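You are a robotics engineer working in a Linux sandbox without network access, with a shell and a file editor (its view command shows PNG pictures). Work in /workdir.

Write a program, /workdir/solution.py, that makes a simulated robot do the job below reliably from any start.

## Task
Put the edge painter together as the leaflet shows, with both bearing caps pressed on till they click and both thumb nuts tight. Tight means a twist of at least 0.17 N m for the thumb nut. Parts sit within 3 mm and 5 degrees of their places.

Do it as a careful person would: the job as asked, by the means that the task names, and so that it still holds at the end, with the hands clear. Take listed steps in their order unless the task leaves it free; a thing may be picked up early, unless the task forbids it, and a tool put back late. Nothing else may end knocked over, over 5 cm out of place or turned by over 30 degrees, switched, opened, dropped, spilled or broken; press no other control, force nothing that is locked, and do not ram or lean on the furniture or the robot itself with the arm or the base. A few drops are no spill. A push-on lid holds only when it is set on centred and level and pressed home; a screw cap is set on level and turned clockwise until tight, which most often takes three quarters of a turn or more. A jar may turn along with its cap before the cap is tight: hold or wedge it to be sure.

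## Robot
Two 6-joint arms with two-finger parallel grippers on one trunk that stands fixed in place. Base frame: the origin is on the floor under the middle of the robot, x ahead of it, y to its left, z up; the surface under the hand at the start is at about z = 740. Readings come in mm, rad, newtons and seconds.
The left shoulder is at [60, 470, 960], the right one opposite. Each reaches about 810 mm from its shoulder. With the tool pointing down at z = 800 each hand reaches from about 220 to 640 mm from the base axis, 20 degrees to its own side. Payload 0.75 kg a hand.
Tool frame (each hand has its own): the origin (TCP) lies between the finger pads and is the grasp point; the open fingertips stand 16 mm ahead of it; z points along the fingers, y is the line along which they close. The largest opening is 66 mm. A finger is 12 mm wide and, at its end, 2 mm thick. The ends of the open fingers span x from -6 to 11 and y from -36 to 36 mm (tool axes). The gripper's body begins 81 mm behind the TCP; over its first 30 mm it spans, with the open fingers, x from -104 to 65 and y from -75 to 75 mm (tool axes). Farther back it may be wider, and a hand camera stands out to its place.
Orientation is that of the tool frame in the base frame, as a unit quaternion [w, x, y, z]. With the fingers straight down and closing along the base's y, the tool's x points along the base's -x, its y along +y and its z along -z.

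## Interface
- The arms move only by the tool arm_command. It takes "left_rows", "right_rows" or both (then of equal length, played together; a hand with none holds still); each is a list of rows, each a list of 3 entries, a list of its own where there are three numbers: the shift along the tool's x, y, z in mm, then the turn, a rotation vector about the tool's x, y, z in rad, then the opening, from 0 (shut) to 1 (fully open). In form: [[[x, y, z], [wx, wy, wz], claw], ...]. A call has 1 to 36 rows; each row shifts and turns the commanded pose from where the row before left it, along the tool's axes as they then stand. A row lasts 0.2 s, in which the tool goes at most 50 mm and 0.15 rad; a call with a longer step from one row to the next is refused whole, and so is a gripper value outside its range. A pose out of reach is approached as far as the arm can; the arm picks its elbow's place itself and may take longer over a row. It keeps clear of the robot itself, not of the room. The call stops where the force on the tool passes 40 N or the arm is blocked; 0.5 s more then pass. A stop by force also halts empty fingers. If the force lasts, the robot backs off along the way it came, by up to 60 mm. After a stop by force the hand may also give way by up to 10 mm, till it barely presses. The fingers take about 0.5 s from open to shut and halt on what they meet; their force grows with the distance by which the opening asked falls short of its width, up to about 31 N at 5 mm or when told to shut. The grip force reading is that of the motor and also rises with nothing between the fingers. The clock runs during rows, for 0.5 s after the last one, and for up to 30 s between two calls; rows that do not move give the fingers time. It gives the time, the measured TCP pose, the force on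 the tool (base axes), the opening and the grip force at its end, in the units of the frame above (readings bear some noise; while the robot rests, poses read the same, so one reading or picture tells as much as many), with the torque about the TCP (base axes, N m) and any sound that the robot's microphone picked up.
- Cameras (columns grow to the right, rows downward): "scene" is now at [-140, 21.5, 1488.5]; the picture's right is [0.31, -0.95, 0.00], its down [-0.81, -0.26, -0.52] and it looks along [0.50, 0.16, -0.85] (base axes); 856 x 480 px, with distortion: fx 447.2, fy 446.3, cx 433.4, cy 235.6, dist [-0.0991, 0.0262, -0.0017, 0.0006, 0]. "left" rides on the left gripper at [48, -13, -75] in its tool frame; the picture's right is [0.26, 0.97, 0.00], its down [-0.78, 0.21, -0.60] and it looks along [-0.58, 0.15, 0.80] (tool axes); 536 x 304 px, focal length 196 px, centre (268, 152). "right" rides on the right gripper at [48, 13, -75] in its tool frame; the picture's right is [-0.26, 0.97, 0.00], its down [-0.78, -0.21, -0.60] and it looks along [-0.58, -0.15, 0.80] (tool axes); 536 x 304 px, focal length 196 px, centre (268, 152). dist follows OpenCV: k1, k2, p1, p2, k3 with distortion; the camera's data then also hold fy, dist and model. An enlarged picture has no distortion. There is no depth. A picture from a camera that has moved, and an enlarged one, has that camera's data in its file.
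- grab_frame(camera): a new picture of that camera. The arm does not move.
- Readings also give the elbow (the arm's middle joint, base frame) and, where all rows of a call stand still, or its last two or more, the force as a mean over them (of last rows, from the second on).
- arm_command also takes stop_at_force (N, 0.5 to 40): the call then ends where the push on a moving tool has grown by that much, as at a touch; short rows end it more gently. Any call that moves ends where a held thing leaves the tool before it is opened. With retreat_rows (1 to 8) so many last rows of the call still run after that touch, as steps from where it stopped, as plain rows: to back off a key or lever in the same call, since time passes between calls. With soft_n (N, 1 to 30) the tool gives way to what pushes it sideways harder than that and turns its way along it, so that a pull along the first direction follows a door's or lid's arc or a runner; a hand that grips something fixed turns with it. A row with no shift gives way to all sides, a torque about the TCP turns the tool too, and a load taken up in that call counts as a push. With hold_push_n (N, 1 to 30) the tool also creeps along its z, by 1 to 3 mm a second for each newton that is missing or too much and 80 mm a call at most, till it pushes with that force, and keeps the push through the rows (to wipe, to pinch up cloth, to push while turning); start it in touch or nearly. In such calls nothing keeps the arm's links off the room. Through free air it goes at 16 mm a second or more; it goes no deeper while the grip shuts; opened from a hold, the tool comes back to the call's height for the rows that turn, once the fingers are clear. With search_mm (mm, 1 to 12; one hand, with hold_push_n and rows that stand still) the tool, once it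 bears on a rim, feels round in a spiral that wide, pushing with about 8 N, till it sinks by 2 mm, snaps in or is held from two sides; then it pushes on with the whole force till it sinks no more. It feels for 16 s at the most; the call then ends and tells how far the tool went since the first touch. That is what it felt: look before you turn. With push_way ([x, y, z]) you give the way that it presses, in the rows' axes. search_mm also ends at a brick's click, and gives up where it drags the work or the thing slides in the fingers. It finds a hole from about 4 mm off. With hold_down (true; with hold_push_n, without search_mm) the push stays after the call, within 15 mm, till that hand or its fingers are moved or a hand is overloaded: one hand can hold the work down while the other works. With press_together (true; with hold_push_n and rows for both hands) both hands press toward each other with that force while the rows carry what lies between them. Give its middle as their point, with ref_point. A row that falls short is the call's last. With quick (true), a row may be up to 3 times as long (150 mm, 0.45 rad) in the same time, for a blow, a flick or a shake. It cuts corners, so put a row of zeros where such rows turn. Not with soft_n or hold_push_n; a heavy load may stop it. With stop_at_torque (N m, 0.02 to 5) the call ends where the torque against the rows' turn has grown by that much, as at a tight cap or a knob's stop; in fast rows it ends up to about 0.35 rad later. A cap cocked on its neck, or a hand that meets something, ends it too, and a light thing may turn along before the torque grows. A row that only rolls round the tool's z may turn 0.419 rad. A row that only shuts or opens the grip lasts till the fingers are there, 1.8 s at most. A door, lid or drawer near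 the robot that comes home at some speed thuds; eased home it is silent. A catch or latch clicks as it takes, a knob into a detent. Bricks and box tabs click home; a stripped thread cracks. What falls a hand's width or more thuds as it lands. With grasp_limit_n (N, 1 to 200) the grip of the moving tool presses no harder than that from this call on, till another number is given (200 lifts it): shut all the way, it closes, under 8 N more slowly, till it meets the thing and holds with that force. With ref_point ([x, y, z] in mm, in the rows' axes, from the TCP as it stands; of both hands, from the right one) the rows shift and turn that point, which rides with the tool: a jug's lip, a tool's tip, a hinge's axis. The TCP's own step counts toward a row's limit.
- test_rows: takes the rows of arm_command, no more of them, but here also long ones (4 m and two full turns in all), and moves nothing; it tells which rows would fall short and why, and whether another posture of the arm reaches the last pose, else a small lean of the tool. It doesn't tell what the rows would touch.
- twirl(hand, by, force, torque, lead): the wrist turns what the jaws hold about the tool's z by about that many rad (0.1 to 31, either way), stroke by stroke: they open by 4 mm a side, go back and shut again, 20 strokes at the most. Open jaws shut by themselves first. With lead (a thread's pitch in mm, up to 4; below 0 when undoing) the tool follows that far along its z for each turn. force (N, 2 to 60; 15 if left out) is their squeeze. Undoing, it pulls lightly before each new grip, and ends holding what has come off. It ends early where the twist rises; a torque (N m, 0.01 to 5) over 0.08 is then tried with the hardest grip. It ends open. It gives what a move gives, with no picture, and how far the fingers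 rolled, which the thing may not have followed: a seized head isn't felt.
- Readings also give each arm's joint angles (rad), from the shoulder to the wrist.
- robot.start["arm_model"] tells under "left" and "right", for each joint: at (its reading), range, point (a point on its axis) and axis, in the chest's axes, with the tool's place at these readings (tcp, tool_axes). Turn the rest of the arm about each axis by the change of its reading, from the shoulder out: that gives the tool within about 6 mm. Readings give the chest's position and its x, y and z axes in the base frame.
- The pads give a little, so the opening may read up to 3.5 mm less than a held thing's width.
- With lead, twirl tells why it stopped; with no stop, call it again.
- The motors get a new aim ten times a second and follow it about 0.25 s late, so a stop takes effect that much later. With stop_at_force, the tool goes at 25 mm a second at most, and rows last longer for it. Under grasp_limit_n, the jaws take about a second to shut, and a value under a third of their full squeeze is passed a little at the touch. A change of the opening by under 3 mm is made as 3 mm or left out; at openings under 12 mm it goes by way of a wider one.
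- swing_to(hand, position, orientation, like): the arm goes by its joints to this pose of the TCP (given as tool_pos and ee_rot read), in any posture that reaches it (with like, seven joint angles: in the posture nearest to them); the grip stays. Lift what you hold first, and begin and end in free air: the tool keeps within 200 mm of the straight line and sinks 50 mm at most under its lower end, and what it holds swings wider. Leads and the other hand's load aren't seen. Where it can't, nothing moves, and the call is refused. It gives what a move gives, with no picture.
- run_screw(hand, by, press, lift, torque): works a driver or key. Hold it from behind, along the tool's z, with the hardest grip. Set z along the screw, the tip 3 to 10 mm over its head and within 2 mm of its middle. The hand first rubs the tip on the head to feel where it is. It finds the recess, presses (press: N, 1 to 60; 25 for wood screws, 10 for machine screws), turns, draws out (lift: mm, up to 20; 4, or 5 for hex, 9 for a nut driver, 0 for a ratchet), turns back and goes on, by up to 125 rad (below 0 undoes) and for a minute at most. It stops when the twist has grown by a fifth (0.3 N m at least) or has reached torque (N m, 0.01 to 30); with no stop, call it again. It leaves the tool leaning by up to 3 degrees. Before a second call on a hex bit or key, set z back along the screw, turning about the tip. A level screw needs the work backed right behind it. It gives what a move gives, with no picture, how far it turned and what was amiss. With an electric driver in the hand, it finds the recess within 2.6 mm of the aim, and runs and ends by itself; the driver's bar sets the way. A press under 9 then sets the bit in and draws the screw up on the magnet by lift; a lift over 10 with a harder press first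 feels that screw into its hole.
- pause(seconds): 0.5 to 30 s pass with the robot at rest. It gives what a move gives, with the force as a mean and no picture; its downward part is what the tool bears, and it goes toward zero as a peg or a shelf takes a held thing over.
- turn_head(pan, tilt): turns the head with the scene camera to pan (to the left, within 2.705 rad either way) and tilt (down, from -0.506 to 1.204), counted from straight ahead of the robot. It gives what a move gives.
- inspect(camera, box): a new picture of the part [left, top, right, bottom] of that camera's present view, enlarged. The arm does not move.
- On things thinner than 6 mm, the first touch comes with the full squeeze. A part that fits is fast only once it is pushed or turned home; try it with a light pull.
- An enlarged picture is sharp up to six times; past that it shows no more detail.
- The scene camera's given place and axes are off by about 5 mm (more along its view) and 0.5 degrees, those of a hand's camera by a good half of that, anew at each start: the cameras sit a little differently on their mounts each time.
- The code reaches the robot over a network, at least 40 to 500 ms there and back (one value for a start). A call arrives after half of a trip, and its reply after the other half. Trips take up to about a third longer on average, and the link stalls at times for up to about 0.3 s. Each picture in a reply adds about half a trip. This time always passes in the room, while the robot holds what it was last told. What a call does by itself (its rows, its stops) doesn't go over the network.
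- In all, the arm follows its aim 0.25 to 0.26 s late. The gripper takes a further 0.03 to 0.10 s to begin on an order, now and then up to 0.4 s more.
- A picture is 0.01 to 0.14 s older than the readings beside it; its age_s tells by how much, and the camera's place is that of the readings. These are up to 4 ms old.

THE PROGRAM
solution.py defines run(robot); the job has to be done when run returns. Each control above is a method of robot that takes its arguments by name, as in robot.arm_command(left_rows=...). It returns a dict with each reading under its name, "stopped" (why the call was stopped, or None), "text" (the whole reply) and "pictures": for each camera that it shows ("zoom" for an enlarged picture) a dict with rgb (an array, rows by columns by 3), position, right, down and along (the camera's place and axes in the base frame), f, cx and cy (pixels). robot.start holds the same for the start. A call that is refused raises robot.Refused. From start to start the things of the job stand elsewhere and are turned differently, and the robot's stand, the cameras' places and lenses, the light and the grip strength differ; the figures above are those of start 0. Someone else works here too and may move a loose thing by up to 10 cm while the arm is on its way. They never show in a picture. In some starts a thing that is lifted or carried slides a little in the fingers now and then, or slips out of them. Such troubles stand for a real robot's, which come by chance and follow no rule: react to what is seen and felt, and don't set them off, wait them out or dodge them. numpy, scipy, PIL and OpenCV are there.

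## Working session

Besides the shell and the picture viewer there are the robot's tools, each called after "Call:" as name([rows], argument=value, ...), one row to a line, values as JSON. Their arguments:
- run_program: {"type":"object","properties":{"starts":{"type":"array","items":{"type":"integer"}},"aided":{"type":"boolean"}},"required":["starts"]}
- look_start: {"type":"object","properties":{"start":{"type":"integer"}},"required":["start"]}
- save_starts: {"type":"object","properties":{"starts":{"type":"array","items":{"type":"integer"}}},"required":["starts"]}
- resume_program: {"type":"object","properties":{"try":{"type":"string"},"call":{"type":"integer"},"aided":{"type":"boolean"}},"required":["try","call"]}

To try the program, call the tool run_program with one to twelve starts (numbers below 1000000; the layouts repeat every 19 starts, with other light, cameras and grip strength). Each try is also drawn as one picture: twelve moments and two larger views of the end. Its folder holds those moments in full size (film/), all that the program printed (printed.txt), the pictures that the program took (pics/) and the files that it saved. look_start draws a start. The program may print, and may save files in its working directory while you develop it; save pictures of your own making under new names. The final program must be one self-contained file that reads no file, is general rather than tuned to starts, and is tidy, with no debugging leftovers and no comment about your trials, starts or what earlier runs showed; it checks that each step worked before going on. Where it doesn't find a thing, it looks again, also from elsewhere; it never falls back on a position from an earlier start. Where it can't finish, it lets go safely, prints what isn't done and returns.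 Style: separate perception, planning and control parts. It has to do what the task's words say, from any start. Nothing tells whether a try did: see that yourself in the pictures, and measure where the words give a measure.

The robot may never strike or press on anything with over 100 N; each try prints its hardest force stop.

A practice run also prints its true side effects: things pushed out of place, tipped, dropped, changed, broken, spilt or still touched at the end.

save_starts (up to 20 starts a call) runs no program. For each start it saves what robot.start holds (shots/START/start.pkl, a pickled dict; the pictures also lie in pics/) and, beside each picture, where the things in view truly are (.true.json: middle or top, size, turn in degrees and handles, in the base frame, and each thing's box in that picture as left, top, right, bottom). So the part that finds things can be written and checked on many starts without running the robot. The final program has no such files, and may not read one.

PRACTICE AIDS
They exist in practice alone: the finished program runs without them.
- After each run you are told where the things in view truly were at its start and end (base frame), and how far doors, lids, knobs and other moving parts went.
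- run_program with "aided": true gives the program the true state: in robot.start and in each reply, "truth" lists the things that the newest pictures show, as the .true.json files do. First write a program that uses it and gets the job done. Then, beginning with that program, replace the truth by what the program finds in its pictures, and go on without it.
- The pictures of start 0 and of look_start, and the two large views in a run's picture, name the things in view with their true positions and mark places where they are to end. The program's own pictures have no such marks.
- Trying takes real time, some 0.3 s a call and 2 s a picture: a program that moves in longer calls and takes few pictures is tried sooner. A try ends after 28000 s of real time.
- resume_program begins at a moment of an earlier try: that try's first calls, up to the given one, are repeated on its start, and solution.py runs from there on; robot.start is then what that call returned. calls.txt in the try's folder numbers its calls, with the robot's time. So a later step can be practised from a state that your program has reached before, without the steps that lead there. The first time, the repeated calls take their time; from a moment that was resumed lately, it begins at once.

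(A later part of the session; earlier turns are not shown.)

```bash
cd /workdir && cat src/a_geom.py src/b_kin.py src/c_shape.py src/d_parts.py
```

```text
"""Assembles the edge painter with two soft arms that are guided by their hand cameras.

Lengths are in mm and angles in rad; a pose is a 4 x 4 matrix. The file has five parts: geometry,
models of the things, perception, planning and control; the job itself comes last.
"""
import contextlib
import itertools

import cv2
import numpy as np
from scipy.spatial import ConvexHull
from scipy.spatial.transform import Rotation

# ======================================================================== geometry

DEG = np.pi / 180
EX, EY, EZ = np.eye(3)


def rot(vector):
    """Rotation matrix of a rotation vector."""
    return cv2.Rodrigues(np.asarray(vector, float))[0]


def rotvec(matrix):
    return Rotation.from_matrix(matrix[:3, :3]).as_rotvec()


def pose(position=(0, 0, 0), rotation=None):
    result = np.eye(4)
    result[:3, 3] = position
    if rotation is not None:
        result[:3, :3] = rotation
    return result


def poses(positions, rotations):
    result = np.zeros(rotations.shape[:-2] + (4, 4))
    result[..., :3, :3], result[..., :3, 3], result[..., 3, 3] = rotations, positions, 1
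    return result


def turn(axis, angle):
    return pose(rotation=rot(axis * angle))


def shift(x=0.0, y=0.0, z=0.0):
    return pose((x, y, z))


def inv(p):
    return pose(-p[:3, :3].T @ p[:3, 3], p[:3, :3].T)


def apply(p, points):
    """The points as seen from outside the pose, or from outside each of many poses."""
    return np.asarray(points, float) @ np.swapaxes(p[..., :3, :3], -1, -2) + (p[..., None, :3, 3] if p.ndim > 2 else p[:3, 3])


def nudged(p, step):
    """The pose shifted by step[:3] and turned about its own origin by step[3:], in outer axes."""
    return pose(p[:3, 3] + step[:3], rot(step[3:]) @ p[:3, :3])


def offset(p, reference):
    """The step for which nudged(reference, step) is p."""
    return np.r_[p[:3, 3] - reference[:3, 3], rotvec(p[:3, :3] @ reference[:3, :3].T)]


def spread(shifts, degrees, axes=np.eye(4)):
    """Covariance of a step, from its standard deviations along and about the axes of a pose."""
    both = np.kron(np.eye(2), axes[:3, :3])
    return both @ np.diag(np.r_[shifts * np.ones(3), degrees * np.full(3, DEG)] ** 2) @ both.T


def unit(v):
    return v / np.maximum(np.linalg.norm(v, axis=-1, keepdims=True), 1e-9)


def norm(v):
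    return float(np.linalg.norm(v))


def heading(v):
    return float(np.arctan2(v[1], v[0]))


def angle_between(a, b):
    return float(np.arccos(np.clip(unit(a) @ unit(b), -1, 1)))


def corners(low, high):
    return np.array(list(itertools.product(*zip(low, high))), float)


def grid(low, high, step):
    """Points of the plane z = 0, in rows of equal y."""
    return np.stack(np.meshgrid(*(np.arange(a, b + 1e-6, step) for a, b in zip(low, high)), 0.0), -1)[:, :, 0]


class Linkage:
    """Kinematics of one arm. Its joints: base yaw, shoulder, elbow, forearm roll, wrist pitch, tool roll."""
    UPPER, CRANK, FORE, HAND = np.hypot(300, 59.55), np.arctan2(59.55, 300), 300.0, 200.0
    LOW = np.array([-2.9, -1.7, 0.5, -1.9, 0.2, -2.98])
    HIGH = np.array([2.9, 1.185, 2.9, 1.9, 2.13, 2.98])

    def __init__(self, hand):
        self.side = 1.0 if hand == "left" else -1.0
        self.shoulder = np.array([60.0, 470.0 * self.side, 960.0])

    def _frames(self, q):
        """A point on each joint's axis, the axes, and the pose of the tool."""
        base = rot(-self.side * q[0] * EZ)
        fore = base @ rot((q[1] + q[2]) * EY)
        rolled = fore @ rot(-self.side * q[3] * EZ)
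        tool = rolled @ rot(q[4] * EY) @ rot(-self.side * q[5] * EZ)
        elbow = self.shoulder + self.UPPER * (base @ rot((q[1] + self.CRANK) * EY))[:, 2]
        wrist = elbow + self.FORE * fore[:, 2]
        points = np.array([self.shoulder, self.shoulder, elbow, wrist, wrist, wrist])
        axes = np.array([-self.side * EZ, base[:, 1], base[:, 1], -self.side * fore[:, 2], rolled[:, 1], -self.side * tool[:, 2]])
        return points, axes, pose(wrist + self.HAND * tool[:, 2], tool)

    def tool(self, q):
        return self._frames(q)[2]

    def jacobian(self, q):
        points, axes, tool = self._frames(q)
        return np.hstack([np.cross(axes, tool[:3, 3] - points), axes]).T

    def loads(self, q):
        """Roughly the torque (N m) that gravity puts on each joint."""
        points, axes, tool = self._frames(q)
        middles = (points[1:4] + np.vstack([points[2:4], tool[:3, 3]])) / 2
        torques = np.zeros(6)
        for weight, middle, carriers in zip((7.8, 7.8, 8.8), middles, (2, 3, 5)):
            lever = middle - points
            torques[:carriers] += 1e-3 * weight * (axes[:, 1] * lever[:, 0] - axes[:, 0] * lever[:, 1])[:carriers]
        return torques

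    def joints(self, tools):
        """The joint angles for one or many poses of the tool, with the elbow up; NaN where the arm is too short."""
        x, y, z = np.moveaxis(tools[..., :3, 3] - self.HAND * tools[..., :3, 2] - self.shoulder, -1, 0)
        span, yaw, slope = np.sqrt(x * x + y * y + z * z), np.arctan2(y, x), np.arctan2(np.hypot(x, y), z)
        with np.errstate(invalid="ignore"):
            upper = slope - np.arccos((self.UPPER ** 2 + span ** 2 - self.FORE ** 2) / (2 * self.UPPER * span))
            fore = slope + np.arccos((self.FORE ** 2 + span ** 2 - self.UPPER ** 2) / (2 * self.FORE * span))
        cy, sy, cf, sf = np.cos(yaw), np.sin(yaw), np.cos(fore), np.sin(fore)
        axes = np.array([[cy * cf, sy * cf, -sf], [-sy, cy, 0 * cy], [cy * sf, sy * sf, cf]])
        m = np.moveaxis(axes, (0, 1), (-2, -1)) @ tools[..., :3, :3]
        return np.stack([-self.side * yaw, upper - self.CRANK, fore - upper + self.CRANK,
                         -self.side * np.arctan2(m[..., 1, 2], m[..., 0, 2]), np.arccos(m[..., 2, 2].clip(-1, 1)),
                         -self.side * np.arctan2(m[..., 2, 1], -m[..., 2, 0])], -1)

    def fused(self, q, tool):
        """The joint angles that agree best with coarse readings of them and with a reading of the tool's pose."""
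        weights = np.diag([4e-3] * 3 + [0.55] * 3)
        system = np.vstack([weights @ self.jacobian(q), np.eye(6)])
        return q + np.linalg.lstsq(system, np.r_[weights @ offset(tool, self.tool(q)), np.zeros(6)], rcond=None)[0]

    def allows(self, q, margin=0.0):
        return ((q > self.LOW + margin) & (q < self.HIGH - margin)).all(-1)

# ======================================================================== models

class Shape:
    """A rigid thing: sample points on its edges, and convex solids that block the view and the way.

    An edge sample holds its place, its direction, the normals of the two faces that meet there, the
    radius by which it is rounded, a weight and a kind.
    """
    EDGE, BARREL, LINE = 0, 1, 2

    def __init__(self, spacing):
        self.spacing = spacing
        self.samples = np.zeros((0, 15))
        self.solids = []
        self.skin = np.zeros((0, 3))

    def _add(self, points, along, first, second, radius, weight, kind):
        block = np.zeros((len(points), 15))
        for k, column in enumerate((points, along, first, second)):
            block[:, 3 * k:3 * k + 3] = column
        block[:, 12:] = radius, weight, kind
        self.samples = np.vstack([self.samples, block])

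    def edge(self, a, b, first, second, radius=0.0, weight=1.0, kind=EDGE, trim=0.6):
        a, b = np.asarray(a, float), np.asarray(b, float)
        length = norm(b - a)
        count = max(1, round((length - 2 * trim) / self.spacing))
        along = (b - a) / length
        places = trim + (np.arange(count) + 0.5) / count * (length - 2 * trim)
        inward = radius * (np.asarray(first) + second) / (1 + np.dot(first, second)) if kind == self.EDGE else 0
        self._add(a - inward + places[:, None] * along, along, first, second, radius, weight, kind)

    def ring(self, centre, axis, radius, hole=False, weight=1.0, rounding=0.0):
        """The rim of a round face that looks along axis, or of a hole in such a face."""
        count = max(10, round(2 * np.pi * radius / self.spacing))
        u = unit(np.cross(axis, EX if abs(axis[0]) < 0.9 else EY))
        angles = np.arange(count)[:, None] * 2 * np.pi / count
        out = np.cos(angles) * u + np.sin(angles) * np.cross(axis, u)
        side = -out if hole else out
        self._add(centre + radius * out - rounding * (side + axis), np.cross(axis, out), axis, side, rounding, weight, self.EDGE)

    def solid(self, points, shrink=0.15):
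        """The hull of the points. It hides things only where they lie deeper behind it than shrink."""
        hull = ConvexHull(points)
        planes = np.unique(hull.equations.round(5), axis=0)
        self.solids.append(np.column_stack([planes, planes[:, 3] + shrink]))
        pairs = {tuple(sorted(np.delete(face, k))) for face, near, plane in zip(hull.simplices, hull.neighbors, hull.equations)
                 for k in range(3) if not np.allclose(plane, hull.equations[near[k]], atol=1e-4)}
        lines = [np.linspace(a, b, min(2 + int(norm(b - a) / 5), 14)) for a, b in hull.points[sorted(pairs)]]
        self.skin = np.unique(np.vstack([self.skin] + lines).round(2), axis=0)

    def join(self, other, place, edges=True):
        """Takes in another shape that stands at a pose."""
        r, t = place[:3, :3], place[:3, 3]
        if edges:
            s = other.samples
            self.samples = np.vstack([self.samples, np.hstack([apply(place, s[:, :3]), s[:, 3:6] @ r.T, s[:, 6:9] @ r.T,
                                                               s[:, 9:12] @ r.T, s[:, 12:]])])
        for planes in other.solids:
            normals = planes[:, :3] @ r.T
            self.solids.append(np.hstack([normals, planes[:, 3:] - (normals @ t)[:, None]]))
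        self.skin = np.vstack([self.skin, apply(place, other.skin)])
        return self

    def block(self, low, high, shrink=0.15):
        self.solid(corners(low, high), shrink)

    def prism(self, outline, axis, start, end, radius=0.0, weights=(1, 1, 1), corner=0.0):
        """Edges of an outline (anticlockwise about the axis) drawn out from start to end.

        The weights are those of the edges at the start, along the axis and at the end.
        """
        w = np.eye(3)[axis]
        points = np.asarray(outline, float) @ np.eye(3)[[(axis + 1) % 3, (axis + 2) % 3]]
        following = np.roll(points, -1, 0)
        normals = unit(np.cross(following - points, w))
        for k, (a, b, n) in enumerate(zip(points, following, normals)):
            for level, facing, weight in ((start, -w, weights[0]), (end, w, weights[2])):
                if weight and norm(b - a) > 2 * corner + 1.5:
                    self.edge(a + level * w, b + level * w, facing, n, radius, weight, trim=0.6 + 0.7 * max(corner, radius))
            if weights[1] and np.cross(normals[k - 1], n) @ w > 0:
                self.edge(a + start * w, a + end * w, normals[k - 1], n, max(corner, radius), weights[1], trim=0.6 + radius)

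    def box(self, low, high, radius=0.0, weights=(1, 1, 1), corner=0.0):
        outline = [(low[0], low[1]), (high[0], low[1]), (high[0], high[1]), (low[0], high[1])]
        self.prism(outline, 2, low[2], high[2], radius, weights, corner)
        self.block(low, high, 0.15 + 0.45 * max(radius, corner))

    def cylinder(self, start, end, radius, weights=(1, 1, 1), rounding=0.0):
        start, end = np.asarray(start, float), np.asarray(end, float)
        axis = unit(end - start)
        for centre, facing, weight in ((start, -axis, weights[0]), (end, axis, weights[2])):
            if weight:
                self.ring(centre, facing, radius, weight=weight, rounding=rounding)
        if weights[1]:
            for side in (1, -1):
                self.edge(start, end, 0, 0, side * radius, weights[1], self.BARREL, 0.5 + rounding)
        u = unit(np.cross(axis, EX if abs(axis[0]) < 0.9 else EY))
        rim = np.array([rot(axis * k * np.pi / 6) @ u * radius for k in range(12)])
        self.solid(np.vstack([start + rim, end + rim]), 0.1 + 0.4 * rounding)

    def seen_from(self, eye):
        """Places, directions, weights and kinds of the samples that face the eye, and which are outlines."""
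        s = self.samples
        points, along, first, second = s[:, 0:3], s[:, 3:6], s[:, 6:9], s[:, 9:12]
        radius, weight, kind = s[:, 12:13], s[:, 13], s[:, 14]
        sight = unit(eye - points)
        a, b = (first * sight).sum(1), (second * sight).sum(1)
        across = unit(np.cross(along, sight))
        middle = unit(first + second)
        outline = (kind == self.BARREL) | ((kind == self.EDGE) & (np.minimum(a, b) < 0.06))
        sign = np.where((across * middle).sum(1) < 0, -1.0, 1.0)[:, None]
        points = points + radius * np.where(outline[:, None], across * sign, middle)
        facing = (kind != self.EDGE) | (np.maximum(a, b) > 0.1)
        facing &= np.abs((along * sight).sum(1)) < 0.97
        weight = weight * np.where((kind == self.EDGE) & ~outline, 0.6 / (1 + radius[:, 0]) ** 2, 1.0)
        return points[facing], along[facing], weight[facing], kind[facing], outline[facing]

    def _planes(self):
        return np.vstack(self.solids), np.cumsum([0] + [len(s) for s in self.solids[:-1]])

    def distance(self, points):
        """How far the nearest of the points is from the solids at least; below zero if it lies inside."""
        outside = np.maximum(self.skin.min(0) - points, points - self.skin.max(0)).max(1)
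        near = points[outside < 12]
        if not len(near):
            return outside.min()
        planes, starts = self._planes()
        return np.maximum.reduceat(near @ planes[:, :3].T + planes[:, 3], starts, 1).min()

    def clearance(self, other, place):
        """The room between this shape and another that stands at a pose."""
        return min(self.distance(apply(place, other.skin)), other.distance(apply(inv(place), self.skin)))

    def hides(self, points, eye):
        """Whether the solids stand between each point and the eye."""
        hidden = np.zeros(len(points), bool)
        if self.solids and len(points):
            planes, starts = self._planes()
            here = points @ planes[:, :3].T + planes[:, 4]
            there = eye @ planes[:, :3].T + planes[:, 4]
            crossing = here / np.where(np.abs(here - there) < 1e-9, 1e-9, here - there)
            enter = np.where(here > 0, np.where(there > 0, 2.0, crossing), 0.0)
            leave = np.where((here <= 0) & (there > 0), crossing, 1.0)
            hidden = (np.maximum.reduceat(enter, starts, 1) < np.minimum.reduceat(leave, starts, 1)).any(1)
        return hidden



def bearing_posts(shape, half, inner, outer, foot, top, slot):
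    """Two posts across the y axis, each with a slot for the roller's axle that ends at the height slot."""
    outline = [(foot, -half), (top, -half), (top, -3.5), (slot, -3.5), (slot, 3.5), (top, 3.5), (top, half), (foot, half)]
    for near, far in ((inner, outer), (-outer, -inner)):
        shape.prism(outline, 1, near, far, 0.5)
        shape.block((-half, near, 0), (half, far, slot), 0.4)
        for side in (1, -1):
            shape.block((3.5 * side, near, 0), (half * side, far, top), 0.4)


def frame_shape():
    shape = Shape(2.0)
    shape.box((-80, -42, 0), (80, 42, 12), 1.0, (0.6, 1, 1))
    bearing_posts(shape, 15, 18.5, 28.5, 12, 45.5, 35.5)
    for k in (1, -1):
        for x in (9, -9):
            shape.cylinder((x, 23.5 * k, 45.5), (x, 23.5 * k, 52), 1.5, (0, 0.4, 0.3), 1.0)
        shape.cylinder((62 * k, 28 * k, 12), (62 * k, 28 * k, 50), 8, (0.3, 1, 1.5))
        shape.cylinder((62 * k, 28 * k, 50), (62 * k, 28 * k, 65), 2.9, (0, 1, 0.5), 1.5)
        shape.box((31 * k - 2, -15, 12), (31 * k + 2, 15, 16), 0.3, (0.3, 0.5, 1))
    return shape


def trough_shape():
    shape = Shape(1.5)
    shape.prism([(-28, -18), (28, -18), (28, 18), (-28, 18)], 2, 0, 22, 1.0, corner=3)
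    shape.prism([(-25, -15), (-25, 15), (25, 15), (25, -15)], 2, 0, 22, 0.8, (0, 0, 1), 1.5)
    for k in (1, -1):
        shape.block((25 * k, -16, 0), (28 * k, 16, 22), 0.6)
        shape.block((-26, 15 * k, 0), (26, 18 * k, 22), 0.6)
    shape.block((-26, -16, 0), (26, 16, 3), 0.6)
    return shape


def wiper_shape():
    shape = Shape(1.0)
    shape.prism([(0, -8.5), (22, -8.5), (22, 8.5), (0, 8.5), (0, 2), (9, 2), (9, -2), (0, -2)], 1, -14.5, 14.5, 0.4)
    shape.block((-8.5, -14.5, 9), (8.5, 14.5, 22), 0.35)
    for k in (1, -1):
        shape.block((2 * k, -14.5, 0), (8.5 * k, 14.5, 22), 0.35)
    return shape


def roller_shape():
    shape = Shape(1.5)
    shape.cylinder((0, -12, 0), (0, 12, 0), 16.1, rounding=1.0)
    for k in (1, -1):
        shape.cylinder((0, 12 * k, 0), (0, 17.2 * k, 0), 4, (0.5, 1, 0.5), 0.5)
        shape.cylinder((0, 17.2 * k, 0), (0, 28 * k, 0), 2.95, (0, 1, 1), 0.3)
    return shape


def cradle_shape():
    shape = Shape(1.5)
    shape.box((-25, -30, 0), (25, 30, 4.7), 0.8, (0.6, 1, 1))
    bearing_posts(shape, 12, 20, 28.2, 4.7, 27.7, 21)
    return shape


def cap_shape():
    shape = Shape(0.8)
    shape.box((-15, -5, -6), (15, 5, 6), 0.3, corner=2)
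    for x in (9, -9):
        shape.ring(np.array([x, 0, -6]), -EZ, 2.4, True, 0.4)
    return shape


def deck_shape():
    shape = Shape(2.0)
    for k in (1, -1):
        outline = k * np.array([(30, -17, 0), (76.3, -17, 0), (76.3, 40.8, 0), (48, 40.8, 0), (48, 17, 0), (30, 17, 0)])
        for a, b in zip(outline, outline[1:]):
            out = unit(np.cross(b - a, EZ))
            shape.edge(a + 3 * EZ, b + 3 * EZ, EZ, out, trim=3)
            shape.edge(a, b, -EZ, out, weight=0.3, trim=3)
        shape.edge((14.2 * k, -13, 3), (14.2 * k, 13, 3), EZ, -k * EX)
        shape.ring(np.array([62 * k, 28 * k, 3]), EZ, 3.2, True, 1.5)
        shape.block((14.2 * k, -17, 0), (76.3 * k, 17, 3))
        shape.block((48 * k, 0, 0), (76.3 * k, 40.8 * k, 3))
        shape.box((-30, 15.35 * k - 1.65, 0), (30, 15.35 * k + 1.65, 16.7), 0.4, (0.3, 1, 1))
    return shape


def nut_shape():
    shape = Shape(0.8)
    shape.cylinder((0, 0, -7), (0, 0, 7), 10.8)
    for k in (1, -1):
        shape.ring(7 * k * EZ, k * EZ, 3.3, True)
    return shape


def mat_shape(whole):
    """The cutting mat of this workplace, about its middle, and the two mats beside it.

    Either their far and side outlines, or the outlines and lines as far as nothing is likely to lie on them.
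    """
    shape = Shape(5.0)
    for low, high, first in ((-240, 240, -180), (270, 750, 310), (-780, -300, -720)):
        shape.prism([(-200, low), (200, low), (200, high), (-200, high)], 2, -1, 0, weights=(0, 0, 1))
        for x in (-188, *range(-170, 140, 50)):
            shape.edge((x, low + 14, 0), (x, high - 14, 0), EZ, EZ, kind=Shape.LINE)
        for y in (low + 12, high - 12, *range(first, high - 15, 50)):
            shape.edge((-186, y, 0), (160, y, 0), EZ, EZ, kind=Shape.LINE)
    x, y, kind = shape.samples[:, [0, 1, 14]].T
    shape.samples = shape.samples[(kind == Shape.EDGE) & (x > -150) if whole else (x < 165) & (y > -345) & (y < 420)]
    return shape


def plate_shape():
    """The plate on which the robot's arms stand, in the base frame."""
    shape = Shape(1.0)
    shape.block((-100, -700, 780), (195, 700, 800))
    return shape


class Gripper:
    """The hand, in the axes of its tool."""
    TIP, TIP_HALF_WIDTH, WIDEST = np.array([4.1, 0.0, 15.35]), 4.7, 66.0
    _shapes = {}

    @classmethod
    def shape(cls, gap):
        gap = round(gap * 5) / 5
        if gap not in cls._shapes:
            shape = cls._shapes[gap] = Shape(1.5)
            for side in (1, -1):
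                cls._add_finger(shape, side, gap)
            shape.block((-104, -75, -120), (65, 75, -81), 25)
            shape.block((-50, -50, -250), (50, 50, -120))
        return cls._shapes[gap]

    @staticmethod
    def _add_finger(shape, side, gap):
        def point(x, z, thickness=0.0):
            return np.array([x, side * (gap / 2 - 0.2 + 0.098 * (15.35 - z) + thickness), z])

        front, back, heel = point(8.7, 15.35), point(-0.55, 15.35), point(-21.95, -45)
        outer, knuckle = point(8.7, 15.35, 3.5), point(19.7, -32.75, 15.7)
        for a, b, weight in ((front, back, 2), (back, heel, 1), (outer, outer + 0.6 * (knuckle - outer), 1),
                             (point(1.5, 2), point(10.3, -37.1), 0.5)):
            shape.edge(a, b, 0, 0, 0, weight, Shape.BARREL)
        shape.solid([front, back, outer, point(-0.55, 15.35, 2), point(-24.5, -53), point(-24.5, -53, 19), point(19.7, -32.75),
                     knuckle, point(17.6, -53), point(17.6, -53, 19)], -1.0)
        shape.block(point(9.6, -37, 0.5), point(25.6, -53, 20), -0.5)
        shape.block(point(-24, -50), point(20, -81, 19))


class Pinch:
    """A way to hold a thing, from any side round the line along which the fingers close.

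    The fingers aim at a point. reach tells how far past it their tips may go: toward the bottom and the other three
    sides in turn, or one figure for all sides. Only a pinch that fits can put the thing on its seat.
    """

    def __init__(self, close, width, point, reach, dislike=0.0, fits=True):
        self.close, self.width, self.point, self.reach, self.dislike = close, width, point, reach, dislike
        self.misfit = 0.0 if fits else np.inf

    def grips(self):
        """Poses of the tool in the thing's axes."""
        bottom = -EZ if abs(self.close[2]) < 0.5 else -EX
        sides = [rot(self.close * k * np.pi / 2) @ bottom for k in range(4)]
        for step, close in itertools.product(range(48), (self.close, -self.close)):
            ahead = rot(self.close * step * np.pi / 24) @ bottom
            axes = np.column_stack([np.cross(close, ahead), close, ahead])
            depth = self.reach if np.isscalar(self.reach) else min(
                (room - Gripper.TIP_HALF_WIDTH * abs(side @ axes[:, 0])) / (side @ ahead)
                for side, room in zip(sides, self.reach) if side @ ahead > 0.55)
            yield pose(self.point + depth * ahead - axes @ Gripper.TIP, axes)


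class Kind:
    """What is known of one kind of thing.

    colour: its brightness, redness and yellowness against the mat's, and their tolerances. rests: its poses on the
    table, the likeliest first; it may be put down in the first few, its stages. twins: turns after which it looks the
    same. axle: the axis about which it is round.
    """

    def __init__(self, name, shape, colour, rests, pinches=(), stages=1, twins=(np.eye(4), turn(EZ, np.pi)), axle=None):
        self.name, self.shape, self.colour, self.twins, self.axle = name, shape, np.array(colour), twins, axle
        self.rests = [shift(z=-apply(r, shape.skin)[:, 2].min()) @ r for r in rests]
        self.stages = self.rests[:stages]
        self.radius = np.linalg.norm(shape.skin[:, :2], axis=1).max()
        pairs = [(grip, pinch) for pinch in pinches for grip in pinch.grips()]
        self.grips = np.array([grip for grip, _ in pairs])
        self.widths, self.dislikes, self.misfits = (np.array([getattr(pinch, name) for _, pinch in pairs]) for name in ("width", "dislike", "misfit"))

    def box(self, place, margin):
        """The corners of a box round it at a pose."""
        return apply(place, corners(self.shape.skin.min(0) - margin, self.shape.skin.max(0) + margin))

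    def sits(self, place, seat):
        """Whether a measured pose is that of a seat, as nearly as a picture can tell."""
        miss = offset(place, seat)
        turned = norm(miss[3:]) if self.axle is None else angle_between(place[:3, :3] @ self.axle, seat[:3, :3] @ self.axle)
        return abs(miss[2]) < 2.2 and norm(miss[:2]) < 3 and turned < 5 * DEG

    def headings(self, rest):
        """The turns about the vertical in which it looks different in this rest."""
        up = rest[2, :3]
        if self.axle is not None and abs(self.axle @ up) > 0.9:
            return [0.0]
        halved = self.axle is not None or (abs(up[2]) > 0.9 and len(self.twins) > 1)
        return np.arange(0, np.pi if halved else 2 * np.pi, min(4 / self.radius, np.pi / 14))


UPRIGHT, ON_SIDE, ON_END, OVERTURNED = np.eye(4), turn(EX, np.pi / 2), turn(EY, np.pi / 2), turn(EX, np.pi)
BLUE, WHITE = ((-0.1, -0.28, -0.34), (0.6, 0.13, 0.13)), ((0.55, 0.09, 0.09), (0.35, 0.13, 0.13))
RED, BLACK = ((-0.3, 1.1, 0.2), (0.9, 0.55, 0.3)), ((-1.0, 0.12, 0.12), (0.72, 0.2, 0.22))
BRASS, WOOD = ((-0.1, 0.33, 1.1), (1.0, 0.2, 0.48)), ((-0.15, 0.37, 0.8), (0.6, 0.15, 0.33))
IN_CRADLE = shift(z=24)

FRAME = Kind("frame", frame_shape(), BLUE, [UPRIGHT], [Pinch(EY, 57, (0, 0, 30), (6, 8, 6, 8))])
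TROUGH = Kind("trough", trough_shape(), WHITE, [UPRIGHT, ON_SIDE, OVERTURNED], [
    Pinch(EX, 56, (0, 0, 12), (4, 10, 6, 10)), Pinch(EY, 36, (0, 0, 11), (6, 10, 6, 10), fits=False),
    *(Pinch(EX, 56, (0, y, 15), (4, 4, 4, 4), 3.0, False) for y in (8, -8))], 2)
WIPER = Kind("wiper", wiper_shape(), RED, [UPRIGHT, ON_END, ON_SIDE, OVERTURNED], [
    Pinch(EX, 17, (0, 0, 13), (5, 9, 6, 9)), Pinch(EY, 29, (0, 0, 15), (4, 5, 4, 5), 0.2)], 3)
ROLLER = Kind("roller", roller_shape(), BRASS, [UPRIGHT], [
    Pinch(EY, 24, (0, 0, 0), -7.0), Pinch(EX, 32, (0, 0, 0), (6, 9, 6, 9), 3.0, False)], axle=EY)
CRADLE = Kind("cradle", cradle_shape(), WOOD, [UPRIGHT])
FULL_CRADLE = Kind("cradle", cradle_shape().join(ROLLER.shape, IN_CRADLE), WOOD, [UPRIGHT])
CAP = Kind("bearing cap", cap_shape(), BLACK, [ON_SIDE, UPRIGHT, OVERTURNED], [
    Pinch(EX, 30, (0, 0, 0), (3.5, 2.8, 3.5, 2.8)), Pinch(EY, 10, (0, 0, 0), (3.5, 10, 3.5, 10), 0.5, False),
    Pinch(EZ, 12, (0, 0, 0), (10, 2.8, 10, 2.8), 0.5, False)], 2)
DECK = Kind("deck", deck_shape(), WHITE, [UPRIGHT], [
    Pinch(EY, 34, (0, 0, 9), (3, 20, 4, 20), fits=False), *(Pinch(EY, 34, (x, 0, 7.5), 0.0) for x in (24, -24))])
NUT = Kind("thumb nut", nut_shape(), BRASS, [UPRIGHT, ON_SIDE], [
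    Pinch(rot(EZ * k * np.pi / 4) @ EY, 22, (0, 0, 0), (4, 7, 4, 7)) for k in range(4)], twins=(UPRIGHT, OVERTURNED), axle=EZ)
MAT, MAT_OUTLINE, PLATE = mat_shape(False), mat_shape(True), plate_shape()

SEATS = {TROUGH: [shift(z=12)], WIPER: [shift(26.5, 0, 24), shift(-26.5, 0, 24)], ROLLER: [shift(z=38.5)],
         CAP: [shift(0, 23.5, 51.5), shift(0, -23.5, 51.5)], DECK: [shift(z=50)], NUT: [shift(62, 28, 60), shift(-62, -28, 60)]}
ENTRY = {TROUGH: 33.5, WIPER: 10.0, ROLLER: 10.0, CAP: 6.5, DECK: 15.0, NUT: 12.0}  # height over the seat at which it meets the frame
THREAD_LENGTH, THREAD_PITCH = 6.3, 1.0
REST_HEIGHT = {CAP: 1.5, NUT: THREAD_LENGTH}  # height over the seat at which it rests till it is fastened
```

```bash
cd /workdir && cat src/e_fit.py src/f_world.py src/g_calib.py src/g_find.py
```

```text
# ======================================================================== perception: fitting models to pictures

class Picture:
    """A picture without distortion, with its lens and the pose that the robot gives for its camera."""

    def __init__(self, data):
        self.rgb = np.asarray(data["rgb"], np.float32)
        self.f = float(data["f"])
        self.centre = np.array([data["cx"], data["cy"]], float) - 0.5
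        u, _, v = np.linalg.svd(np.column_stack([data["right"], data["down"], data["along"]]))
        self.camera = pose(data["position"], u @ v)
        self.size = np.array(self.rgb.shape[1::-1])
        if data.get("dist") is not None:
            lens = np.array([[self.f, 0, self.centre[0]], [0, data.get("fy", self.f), self.centre[1]], [0, 0, 1]])
            ideal = lens.copy()
            ideal[1, 1] = self.f
            self.rgb = cv2.undistort(self.rgb, lens, np.asarray(data["dist"], float), None, ideal)
        self.tone = 16 * np.sqrt(cv2.GaussianBlur(self.rgb, (0, 0), 0.6).clip(0) + 4)
        self.drift = np.eye(4)
        self._evidence = {}

    def project(self, points):
        """Pixels of points that are given in the camera's axes."""
        return self.centre + self.f * points[..., :2] / np.maximum(points[..., 2:], 1.0)

    def rays(self, pixels):
        flat = (np.asarray(pixels, float) - self.centre) / self.f
        return np.concatenate([flat, np.ones(flat.shape[:-1] + (1,))], -1)

    def contains(self, pixels, margin=0):
        return ((pixels >= margin) & (pixels <= self.size - 1 - margin)).all(-1)

    def sample(self, image, pixels):
        grid = pixels.reshape(len(pixels), -1, 2).astype(np.float32)
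        values = cv2.remap(image, grid, None, cv2.INTER_LINEAR, borderMode=cv2.BORDER_REPLICATE)
        return values.reshape(pixels.shape[:-1] + image.shape[2:])

    def evidence(self, reach):
        """For each of eight directions, a map of how clearly an edge of that direction runs within reach."""
        if reach not in self._evidence:
            right, down = (cv2.Sobel(self.tone, cv2.CV_32F, *d, scale=1 / 8) for d in ((1, 0), (0, 1)))
            slopes = [np.linalg.norm(np.cos(a) * down - np.sin(a) * right, axis=2) for a in np.arange(8) * np.pi / 8]
            disc = cv2.getStructuringElement(cv2.MORPH_ELLIPSE, (2 * (reach // 2) + 1,) * 2)
            maps = []
            for k in range(8):
                edge = cv2.GaussianBlur(slopes[k] - 1.5 * slopes[k - 4], (0, 0), 0.8).clip(0)
                edge = cv2.GaussianBlur(cv2.dilate(edge ** 2 / (edge ** 2 + 2.5 ** 2), disc), (0, 0), 0.5 * reach)
                maps.append(edge - 0.6 * cv2.blur(edge, (8 * reach + 1,) * 2))
            self._evidence[reach] = np.pad(np.array(maps), ((0, 0), (1, 1), (1, 1)))
        return self._evidence[reach]

    def agreement(self, views, points, along, weight, reach):
        """How well edge samples agree with the picture when each of many poses carries them into the camera's axes."""
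        maps, scores = self.evidence(reach), []
        points, along = points.astype(np.float32), along.astype(np.float32)
        for part in np.array_split(views.astype(np.float32), 1 + len(views) * len(points) // 200000):
            seen, way = part[:, :3, :3] @ points.T + part[:, :3, 3:], part[:, :3, :3] @ along.T
            flat = seen[:, :2] / np.maximum(seen[:, 2:], 1.0)
            way = way[:, :2] - flat * way[:, 2:]
            direction = np.rint(np.arctan2(way[:, 1], way[:, 0]) * (8 / np.pi)).astype(int) % 8
            column, row = ((self.f * flat[:, k] + (self.centre[k] + 1.5)).clip(0, self.size[k] + 1).astype(int) for k in (0, 1))
            scores.append(maps[direction, row, column] @ weight)
        return np.concatenate(scores) / max(weight.sum(), 1e-6)


class Body:
    """A shape at a pose. With a covariance a fit may move it; a body that is not shown only hides others."""

    def __init__(self, shape, place, covariance=None, shown=True):
        self.shape, self.pose, self.prior, self.shown = shape, place, place, shown
        self.covariance = covariance
        self.information = None if covariance is None else np.linalg.inv(covariance)
        self.support, self.count = 0.0, 0


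class Traces:
    """For one picture: the visible edge samples of all bodies, and the edges found across each of them."""
    PEAKS = 5

    def __init__(self, picture, camera, bodies, reach, stride=1):
        self.picture = picture
        to_camera = inv(camera.pose @ picture.drift)
        blockers = bodies + [camera] * (camera.shape is not None)
        eyes = [inv(to_camera @ body.pose)[:3, 3] for body in blockers]
        blocks = []
        for index, body in enumerate(bodies):
            if not body.shown or not len(body.shape.samples):
                continue
            points, along, weight, kind, outline = (c[::stride] for c in body.shape.seen_from(eyes[index]))
            seen = apply(to_camera @ body.pose, points)
            keep = np.flatnonzero((seen[:, 2] > 25) & picture.contains(picture.project(seen), 3))
            for other, eye in zip(blockers, eyes):
                keep = keep[~other.shape.hides(apply(inv(other.pose) @ body.pose, points[keep]), eye)]
            pixels = picture.project(seen[keep])
            ahead = picture.project(apply(to_camera @ body.pose, points[keep] + 0.1 * along[keep])) - pixels
            apart = np.linalg.norm(ahead, axis=1) * 10 * body.shape.spacing * stride
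            blocks.append(np.column_stack([np.full(len(keep), index), points[keep], pixels, unit(ahead),
                                           weight[keep] * np.clip(apart / 4, 0.2, 1.0), kind[keep], outline[keep], along[keep]]))
        table = np.vstack(blocks) if blocks else np.zeros((0, 14))
        self.body, self.points, self.pixels = table[:, 0].astype(int), table[:, 1:4], table[:, 4:6]
        self.along, self.weight = table[:, 6:8], table[:, 8]
        self.across = self.along[:, ::-1] * [1, -1]
        self.line, self.outline, self.direction = table[:, 9] == Shape.LINE, table[:, 10] > 0, table[:, 11:]
        if len(table) and reach:
            self._search(int(np.ceil(reach)) + 3)

    def _search(self, reach):
        steps = np.arange(-reach, reach + 1.0)
        grid = (self.pixels[:, None, None] + steps[None, :, None, None] * self.across[:, None, None]
                + np.arange(-2.4, 2.5, 1.2)[None, None, :, None] * self.along[:, None, None])
        profile = self.picture.sample(self.picture.tone, grid).mean(2)
        slope = np.linalg.norm(profile[:, 3:-1] - profile[:, 1:-3], axis=2) / 2
        grey = profile.mean(2)
        ridge = 2.5 * (grey[:, 2:-2] - np.maximum(grey[:, 4:], grey[:, :-4]) * 0.5 - (grey[:, 4:] + grey[:, :-4]) * 0.25)
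        response = np.where(self.line[:, None], ridge, slope)
        left, mid, right = response[:, :-2], response[:, 1:-1], response[:, 2:]
        height = np.where((mid > left) & (mid >= right), mid.clip(0), 0)
        place = steps[3:-3] + 0.5 * (left - right) / np.minimum(left - 2 * mid + right, -1e-6)
        best = np.argsort(-height, 1)[:, :self.PEAKS + reach // 6]
        height = np.take_along_axis(height, best, 1)
        self.found = np.take_along_axis(place, best, 1).clip(-reach, reach)
        self.strength = height ** 2 / (height ** 2 + 5.0 ** 2) * np.sqrt(height / (height.max(1, keepdims=True) + 1e-6))

    def linearise(self, camera, bodies):
        """Each sample's shift across its edge since the search, and how that grows as its body or the camera moves."""
        places = np.array([body.pose for body in bodies])[self.body]
        lever = np.einsum("nij,nj->ni", places[:, :3, :3], self.points)
        world = lever + places[:, :3, 3]
        view = camera.pose @ self.picture.drift
        seen = apply(inv(view), world)
        moved = ((self.picture.project(seen) - self.pixels) * self.across).sum(1)
        depth = np.maximum(seen[:, 2:], 1.0)
        gradient = self.picture.f / depth * np.column_stack([self.across, -(self.across * seen[:, :2] / depth).sum(1)])
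        gradient = gradient @ view[:3, :3].T
        return (moved, np.hstack([gradient, np.cross(lever, gradient)]),
                -np.hstack([gradient, np.cross(world - camera.pose[:3, 3], gradient)]))

    def match(self, moved, blur):
        """The distance from each sample to the edge that suits it, and the trust in that edge."""
        gaps = self.found - moved[:, None]
        liking = self.strength * np.exp(-0.5 * (gaps / blur) ** 2)
        total = liking.sum(1)
        return (liking * gaps).sum(1) / (total + 1e-9), total / (total + 0.15)


def fit(pictures, camera, bodies, blurs=(5.0, 3.0, 1.8, 1.1)):
    """Moves the camera and the bodies, as far as their spreads allow, till their edges lie on the pictures' edges.

    All pictures come from the same camera pose. Each body is told which share of its edges was found.
    """
    free = [b for b in [camera] + bodies if b.information is not None]
    slot = {id(b): slice(6 * k, 6 * k + 6) for k, b in enumerate(free)}
    traces, normal = [], np.eye(6 * len(free))
    for blur in blurs:
        traces = [Traces(p, camera, bodies, 2.5 * blur + 1, 2 if blur > 2.5 else 1) for p in pictures]
        traces = [t for t in traces if len(t.body)]
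        for _ in range(5):
            normal, right = np.zeros((6 * len(free),) * 2), np.zeros(6 * len(free))
            for b in free:
                normal[slot[id(b)], slot[id(b)]] = b.information
                right[slot[id(b)]] = b.information @ offset(b.prior, b.pose)
            for trace in traces:
                moved, by_body, by_camera = trace.linearise(camera, bodies)
                gap, trust = trace.match(moved, blur)
                jacobian = np.zeros((len(gap), len(right)))
                if id(camera) in slot:
                    jacobian[:, slot[id(camera)]] = by_camera
                for index, b in enumerate(bodies):
                    if id(b) in slot:
                        jacobian[trace.body == index, slot[id(b)]] = by_body[trace.body == index]
                weighted = jacobian * (trust * trace.weight / blur ** 2)[:, None]
                normal += weighted.T @ jacobian
                right += weighted.T @ gap
            step = np.linalg.solve(normal, right)
            for b in free:
                b.pose = nudged(b.pose, 1.3 * step[slot[id(b)]])
    covariance = np.linalg.inv(normal)
    for b in free:
        b.covariance = covariance[slot[id(b)], slot[id(b)]]
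    hits, totals, counts = np.zeros((3, len(bodies)))
    for trace in traces:
        trust = trace.match(trace.linearise(camera, bodies)[0], 0.9)[1]
        hits += np.bincount(trace.body, trust * trace.weight, len(bodies))
        totals += np.bincount(trace.body, trace.weight, len(bodies))
        counts += np.bincount(trace.body, minlength=len(bodies))
    for b, hit, total, count in zip(bodies, hits, totals, counts):
        b.support, b.count = hit / max(total, 1e-6), int(count)
    camera.support, camera.count = hits.sum() / max(totals.sum(), 1e-6), int(counts.sum())


def scattered(places, covariance, count, random):
    """Poses drawn at random round the given ones."""
    steps = random.multivariate_normal(np.zeros(6), covariance, count * len(places))
    steps[::count] = 0
    result = np.repeat(places, count, 0)
    result[:, :3, :3] = Rotation.from_rotvec(steps[:, 3:]).as_matrix() @ result[:, :3, :3]
    result[:, :3, 3] += steps[:, :3]
    return result


def wide_fit(pictures, camera, bodies, mover, tries=3000):
    """A fit in which the mover, the camera or a body, may be far off. The first picture is searched for it."""
    random = np.random.default_rng(0)
    trace = Traces(pictures[0], camera, bodies, 0)
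    own = np.flatnonzero([mover is camera or bodies[k] is mover for k in trace.body])
    if len(own) < 8:
        return fit(pictures, camera, bodies)
    own = own[::1 + len(own) // 400]
    places = np.array([body.pose if mover is camera else np.eye(4) for body in bodies])[trace.body[own]]
    points = np.einsum("nij,nj->ni", places[:, :3, :3], trace.points[own]) + places[:, :3, 3]
    along = np.einsum("nij,nj->ni", places[:, :3, :3], trace.direction[own])
    best = mover.pose[None]
    for scale, count, reach, keep in ((1.2, tries, 6, 24), (0.3, tries // 24, 4, 12), (0.12, tries // 24, 2, 4)):
        guesses = scattered(best, scale ** 2 * mover.covariance, count, random)
        views = np.linalg.inv(guesses) if mover is camera else inv(camera.pose) @ guesses
        scores = pictures[0].agreement(views, points, along, trace.weight[own], reach)
        if len(best) > 1:
            champions = scores.reshape(-1, count).argmax(1) + count * np.arange(len(best))
            guesses, scores = guesses[champions], scores[champions]
        best = guesses[np.argsort(-scores)[:keep]]
    starts, results, blurs = [body.pose for body in bodies], [], (3.0, 1.8, 1.1) if mover is camera else (1.8, 1.1)
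    for guess in [mover.pose, *best]:
        for body, start in zip(bodies, starts):
            body.pose = start
        mover.pose = guess
        fit(pictures[:1], camera, bodies, blurs)
        miss = offset(mover.pose, mover.prior)
        results.append((mover.support - 0.002 * miss @ mover.information @ miss, [b.pose for b in [camera] + bodies]))
    for body, place in zip([camera] + bodies, max(results, key=lambda result: result[0])[1]):
        body.pose = place
    fit(pictures, camera, bodies, blurs)



# ======================================================================== perception: what is where

class Trouble(Exception):
    """A step did not work."""


class Thing:
    """One part. It is loose on the table, in a hand, seated on the frame at the pose seat, or lost and without a pose."""

    def __init__(self, kind):
        self.kind, self.pose, self.covariance = kind, None, None
        self.seat, self.held, self.done = None, False, False
        self.seen, self.examined = False, False
        self.empty_places, self.failures = [], 0

    def put(self, place, millimetres, degrees):
        """Notes that it stands at a pose, as surely as the figures say."""
        self.pose, self.covariance = place, spread((millimetres, millimetres, 0.1), (0.1, 0.1, degrees))

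    @property
    def loose(self):
        return self.pose is not None and self.seat is None and not self.held


class World:
    """The workplace: the mat, the parts, and the room that they leave."""
    TABLE = 740.0
    ABOVE_ALL = TABLE + 92

    def __init__(self):
        self.mat = None
        self.frame, self.cradle, self.roller, self.deck, self.trough, self.wiper = map(Thing, (FRAME, CRADLE, ROLLER, DECK, TROUGH, WIPER))
        self.caps, self.nuts = [Thing(CAP), Thing(CAP)], [Thing(NUT), Thing(NUT)]
        self.things = [self.frame, self.cradle, self.roller, self.deck, self.trough, self.wiper, *self.nuts, *self.caps]

    def assembly(self, without=None):
        """The frame with what is seated on it, as one shape."""
        shape = Shape(FRAME.shape.spacing).join(FRAME.shape, np.eye(4))
        for thing in self.things:
            if thing.seat is not None and thing is not without:
                shape.join(thing.kind.shape, thing.seat)
        return shape

    def open_seats(self, kind):
        """The poses on the frame that a thing of this kind may still take."""
        taken = [thing.seat[:3, 3] for thing in self.things if thing.kind is kind and thing.seat is not None]
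        spins = [np.eye(4)] if kind.axle is None else [turn(kind.axle, k * np.pi / 24) for k in range(-6, 7)]
        carrier = shift(self.trough.seat[0, 3] if kind is WIPER and self.trough.seat is not None else 0)
        return np.array([carrier @ seat @ twin @ spin for seat in SEATS[kind] if all(norm(seat[:2, 3] - other[:2]) > 5 for other in taken)
                         for twin in kind.twins for spin in spins])

    def lost(self):
        return [thing for thing in self.things if thing.pose is None and thing.seat is None]

    def standing(self, without=None):
        """The things that stand on the table, each with its shape."""
        return [(thing, self.assembly(without) if thing is self.frame else thing.kind.shape)
                for thing in self.things if thing.loose and thing is not without]

    def room(self, points):
        """How far each point keeps from the table, the robot's base plate, the leaflets and the neighbours' work."""
        x, y, z = np.moveaxis(apply(inv(self.mat), points), -1, 0)
        plate = np.maximum(points[..., 0] - 195, points[..., 2] - 850)
        return np.minimum.reduce([z, plate, 0.8 * (170 + 0.72 * z - x), np.maximum(302 - y, z - 32),
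                                  np.maximum(y + 351, z - 35), np.maximum(y + 395, z - 62)])

    def clearance(self, shape, place, standing):
        """The room that a shape at a pose has among the standing things."""
        return min([shape.clearance(other, inv(place) @ thing.pose) for thing, other in standing], default=np.inf)


class Calibration:
    """A Kalman filter for where a tool truly is at given joint readings.

    Its state: the joints' offsets, their bending under load, errors in the poses of the shoulder and of the
    fingers, and a rest that fades as the arm moves on.
    """
    OFFSETS, BENDING, SHOULDER, FINGERS, REST = slice(0, 6), slice(6, 12), slice(12, 18), slice(18, 24), slice(24, 30)
    REST_SPREAD = spread(0.6, 0.12)

    def __init__(self, linkage):
        self.linkage = linkage
        self.state = np.zeros(30)
        self.covariance = np.diag(np.r_[np.array([0.8, 0.8, 0.8, 2.5, 2.5, 2.5, 0.001, 0.08, 0.15, 0.5, 0.5, 0.001]) * DEG, np.zeros(18)] ** 2)
        for block, covariance in ((self.SHOULDER, spread(5, 0.3)), (self.FINGERS, spread(0.7, 0.2)), (self.REST, self.REST_SPREAD)):
            self.covariance[block, block] = covariance

    def _ends(self, state):
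        shoulder = pose(self.linkage.shoulder)
        return nudged(shoulder, state[self.SHOULDER]) @ inv(shoulder), nudged(np.eye(4), state[self.FINGERS])

    def tool(self, q, state=None):
        state = self.state if state is None else state
        before, after = self._ends(state)
        bent = q + state[self.OFFSETS] + state[self.BENDING] * self.linkage.loads(q)
        return nudged(before @ self.linkage.tool(bent) @ after, state[self.REST])

    def rough_joints(self, tools):
        before, after = self._ends(self.state)
        typical = self.state[self.OFFSETS] + self.state[self.BENDING] * np.array([0, 7, 3.3, 0, 0, 0])
        return self.linkage.joints(inv(before) @ tools @ inv(after)) - typical

    def joints(self, tool):
        """The readings at which the tool has this pose; NaN if it is out of reach."""
        before, after = self._ends(self.state)
        bent = self.linkage.joints(inv(before) @ nudged(tool, -self.state[self.REST]) @ inv(after))
        return bent - self.state[self.OFFSETS] - self.state[self.BENDING] * self.linkage.loads(np.nan_to_num(bent))

    def fade(self, travel):
        kept = np.exp(-travel / 0.5)
        self.state[self.REST] *= kept
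        self.covariance[self.REST] *= kept
        self.covariance[:, self.REST] *= kept
        self.covariance[self.REST, self.REST] += (1 - kept ** 2) * self.REST_SPREAD

    def doubt(self, amount):
        self.covariance[self.REST, self.REST] += amount * spread(3, 0.7)

    def _slopes(self, q, mount):
        camera = self.tool(q) @ mount
        return np.column_stack([offset(self.tool(q, self.state + 1e-4 * step) @ mount, camera) * 1e4 for step in np.eye(30)])

    def camera(self, q, mount):
        """The pose of the hand's camera, and its covariance."""
        slopes = self._slopes(q, mount)
        return self.tool(q) @ mount, slopes @ self.covariance @ slopes.T

    def learn(self, q, mount, camera):
        """Takes in the camera's fitted pose."""
        slopes = self._slopes(q, mount)
        expected = slopes @ self.covariance @ slopes.T
        gain = self.covariance @ slopes.T @ np.linalg.inv(expected)
        for _ in range(3):
            self.state += gain @ offset(camera.pose, self.tool(q) @ mount)
        self.covariance -= gain @ (expected - camera.covariance) @ gain.T
        self.covariance = (self.covariance + self.covariance.T) / 2


class Finder:
    """Searches one picture for loose things: first for their colours, then for their edges."""
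    STEP, SURE = 2.0, 0.6
    AREA = grid((-230, -380), (230, 350), STEP)

    def __init__(self, picture, camera, mat, hiders):
        self.picture, self.camera, self.mat = picture, camera, mat
        self.hiders = [Body(b.shape, b.pose, shown=False) for b in hiders]
        self.view = inv(camera.pose @ picture.drift)
        bare = apply(mat, grid((-180, -220), (160, 220), 10).reshape(-1, 3))
        bare = bare[self._in_view(bare)]
        grey = np.median(self._at(picture.rgb, bare) if len(bare) > 20 else picture.rgb.reshape(-1, 3), 0)
        red, green, blue = np.moveaxis(np.log((cv2.GaussianBlur(picture.rgb, (0, 0), 0.8) + 6) / (grey + 6)), -1, 0)
        self.colours = np.dstack([(red + green + blue) / 3, red - green, green - blue])

    def _at(self, image, points):
        pixels = self.picture.project(apply(self.view, points))
        return self.picture.sample(image, pixels if points.ndim > 2 else pixels[None]).reshape(points.shape[:-1] + image.shape[2:])

    def _in_view(self, points):
        seen = apply(self.view, points)
        visible = (seen[:, 2] > 25) & self.picture.contains(self.picture.project(seen))
        for body in self.hiders + [self.camera] * (self.camera.shape is not None):
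            keep = np.flatnonzero(visible)
            visible[keep] = ~body.shape.hides(apply(inv(body.pose), points[keep]), inv(self.view @ body.pose)[:3, 3])
        return visible

    def _likeness(self, kind):
        return np.exp(-0.7 * (((self.colours - kind.colour[0]) / kind.colour[1]) ** 4).sum(2)).astype(np.float32)

    def seeds(self, kind, count):
        """The points of the table at which the kind's footprint best covers its colour."""
        height = min(apply(kind.rests[0], kind.shape.skin)[:, 2].mean(), 12)
        points = apply(self.mat, self.AREA + height * EZ)
        plan = self._at(self._likeness(kind), points)
        coloured = plan > 0.2
        coloured[coloured] = self._in_view(points[coloured])
        plan, heat = plan * coloured, np.zeros_like(plan)
        half = self.STEP * int(kind.radius / self.STEP + 8)
        cells = grid((-half, -half), (half, half), self.STEP)
        for yaw in kind.headings(kind.rests[0])[::2]:
            back = inv(turn(EZ, yaw) @ kind.rests[0])
            inside = kind.shape.hides(apply(back, cells.reshape(-1, 3)), apply(back, 1e5 * EZ)).reshape(cells.shape[:2]).astype(np.float32)
            rim = cv2.dilate(inside, np.ones((11, 11))) - cv2.dilate(inside, np.ones((5, 5)))
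            heat = np.maximum(heat, cv2.filter2D(plan, -1, inside / inside.sum() - rim / rim.sum()))
        heat[(self.AREA[..., 0] > 190) | (self.AREA[..., 1] > 304) | (self.AREA[..., 1] < -350)] = 0
        seeds, least = [], max(0.12, 0.25 * heat.max())
        while len(seeds) < count and heat.max() > least:
            row, column = np.unravel_index(heat.argmax(), heat.shape)
            seeds.append(points[row, column] - height * EZ)
            cv2.circle(heat, (int(column), int(row)), int(kind.radius / self.STEP) + 1, 0.0, -1)
        return seeds

    def _guesses(self, kind, rest, seed):
        """The two poses near the seed in which the edges of a thing in this rest agree best with the picture."""
        span = 6 + 0.25 * kind.radius
        steps = np.linspace(-span, span, 2 * int(span / 2.2) + 1)
        shifts = np.array([shift(x, y) for x in steps for y in steps])
        reach = int(np.clip(2.2 * self.picture.f / apply(self.view, seed)[2], 2, 10))
        stride = 1 + len(kind.shape.samples) // 250
        middle = (apply(rest, kind.shape.skin).max(0) + apply(rest, kind.shape.skin).min(0)) * (0.5, 0.5, 0)
        options = []
        for yaw in kind.headings(rest):
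            place = pose(seed, rot(EZ * yaw)) @ pose(-middle) @ rest
            trace = Traces(self.picture, self.camera, [Body(kind.shape, place)] + self.hiders, 0, stride)
            if len(trace.body) > 10:
                scores = self.picture.agreement(self.view @ shifts @ place, trace.points, trace.direction, trace.weight, reach)
                options.append((scores.max(), shifts[scores.argmax()] @ place))
        return [place for _, place in sorted(options, key=lambda option: -option[0])[:2]]

    def _overlap(self, body, likeness):
        """How well the body's silhouette and the patch of its colour cover each other, from 0 to 1."""
        eye, skin = inv(self.view)[:3, 3], apply(body.pose, body.shape.skin)
        shadow = eye + (skin - eye) * (eye[2] - self.mat[2, 3]) / np.maximum(eye[2] - skin[:, 2:], 20)
        low, high = shadow.min(0)[:2] - 5, shadow.max(0)[:2] + 5
        points = grid(low, high, (high - low).max() / 45).reshape(-1, 3) + self.mat[2, 3] * EZ
        points = points[self._in_view(points)]
        if len(points) < 50:
            return 0.0
        covered, colour = body.shape.hides(apply(inv(body.pose), points), apply(inv(body.pose), eye)), self._at(likeness, points)
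        return (covered * colour).sum() / (np.maximum(covered, colour).sum() + 1e-6)

    def fits(self, kind, seed):
        """Bodies fitted near the seed in each of the kind's rests, with scores for their edges."""
        for rank, rest in enumerate(kind.rests):
            for guess in self._guesses(kind, rest, seed):
                body = Body(kind.shape, guess, spread((4, 4, 0.1), (0.1, 0.1, 8)))
                fit([self.picture], self.camera, [body] + self.hiders, (3.0, 1.8, 1.1))
                if all(body.shape.clearance(other.shape, inv(body.pose) @ other.pose) > -2 for other in self.hiders):
                    yield body, body.support * body.count / (body.count + 4) - 0.04 * (rank > 0)

    def take(self, kind, shunned=()):
        """Finds one thing of the kind, away from the shunned points, and gives its pose. From then on it hides others."""
        likeness, best, best_score = self._likeness(kind), None, self.SURE
        for seed in self.seeds(kind, 5):
            if all(norm(seed[:2] - point[:2]) > 15 for point in shunned):
                for body, score in self.fits(kind, seed):
                    score += 0.5 * (self._overlap(body, likeness) - 0.6)
                    note("   guess", kind.name, 0, apply(inv(self.mat), body.pose[:3, 3]), body.support, body.count, score)
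                    if score > best_score:
                        best, best_score = body, score
            if best_score > 0.8:
                break
        if best:
            self.hiders.append(Body(best.shape, best.pose, shown=False))
            return best.pose


def find_mat(picture):
    """The pose of this workplace's mat in a picture of the scene camera, roughly."""
    places = np.array([pose((x, y, World.TABLE), rot(EZ * yaw * DEG))
                       for x in range(320, 600, 6) for y in range(-220, 260, 6) for yaw in range(-8, 9, 2)])
    samples = MAT_OUTLINE.samples[::3]
    return places[picture.agreement(inv(picture.camera) @ places, samples[:, :3], samples[:, 3:6], samples[:, 13], 3).argmax()]
```

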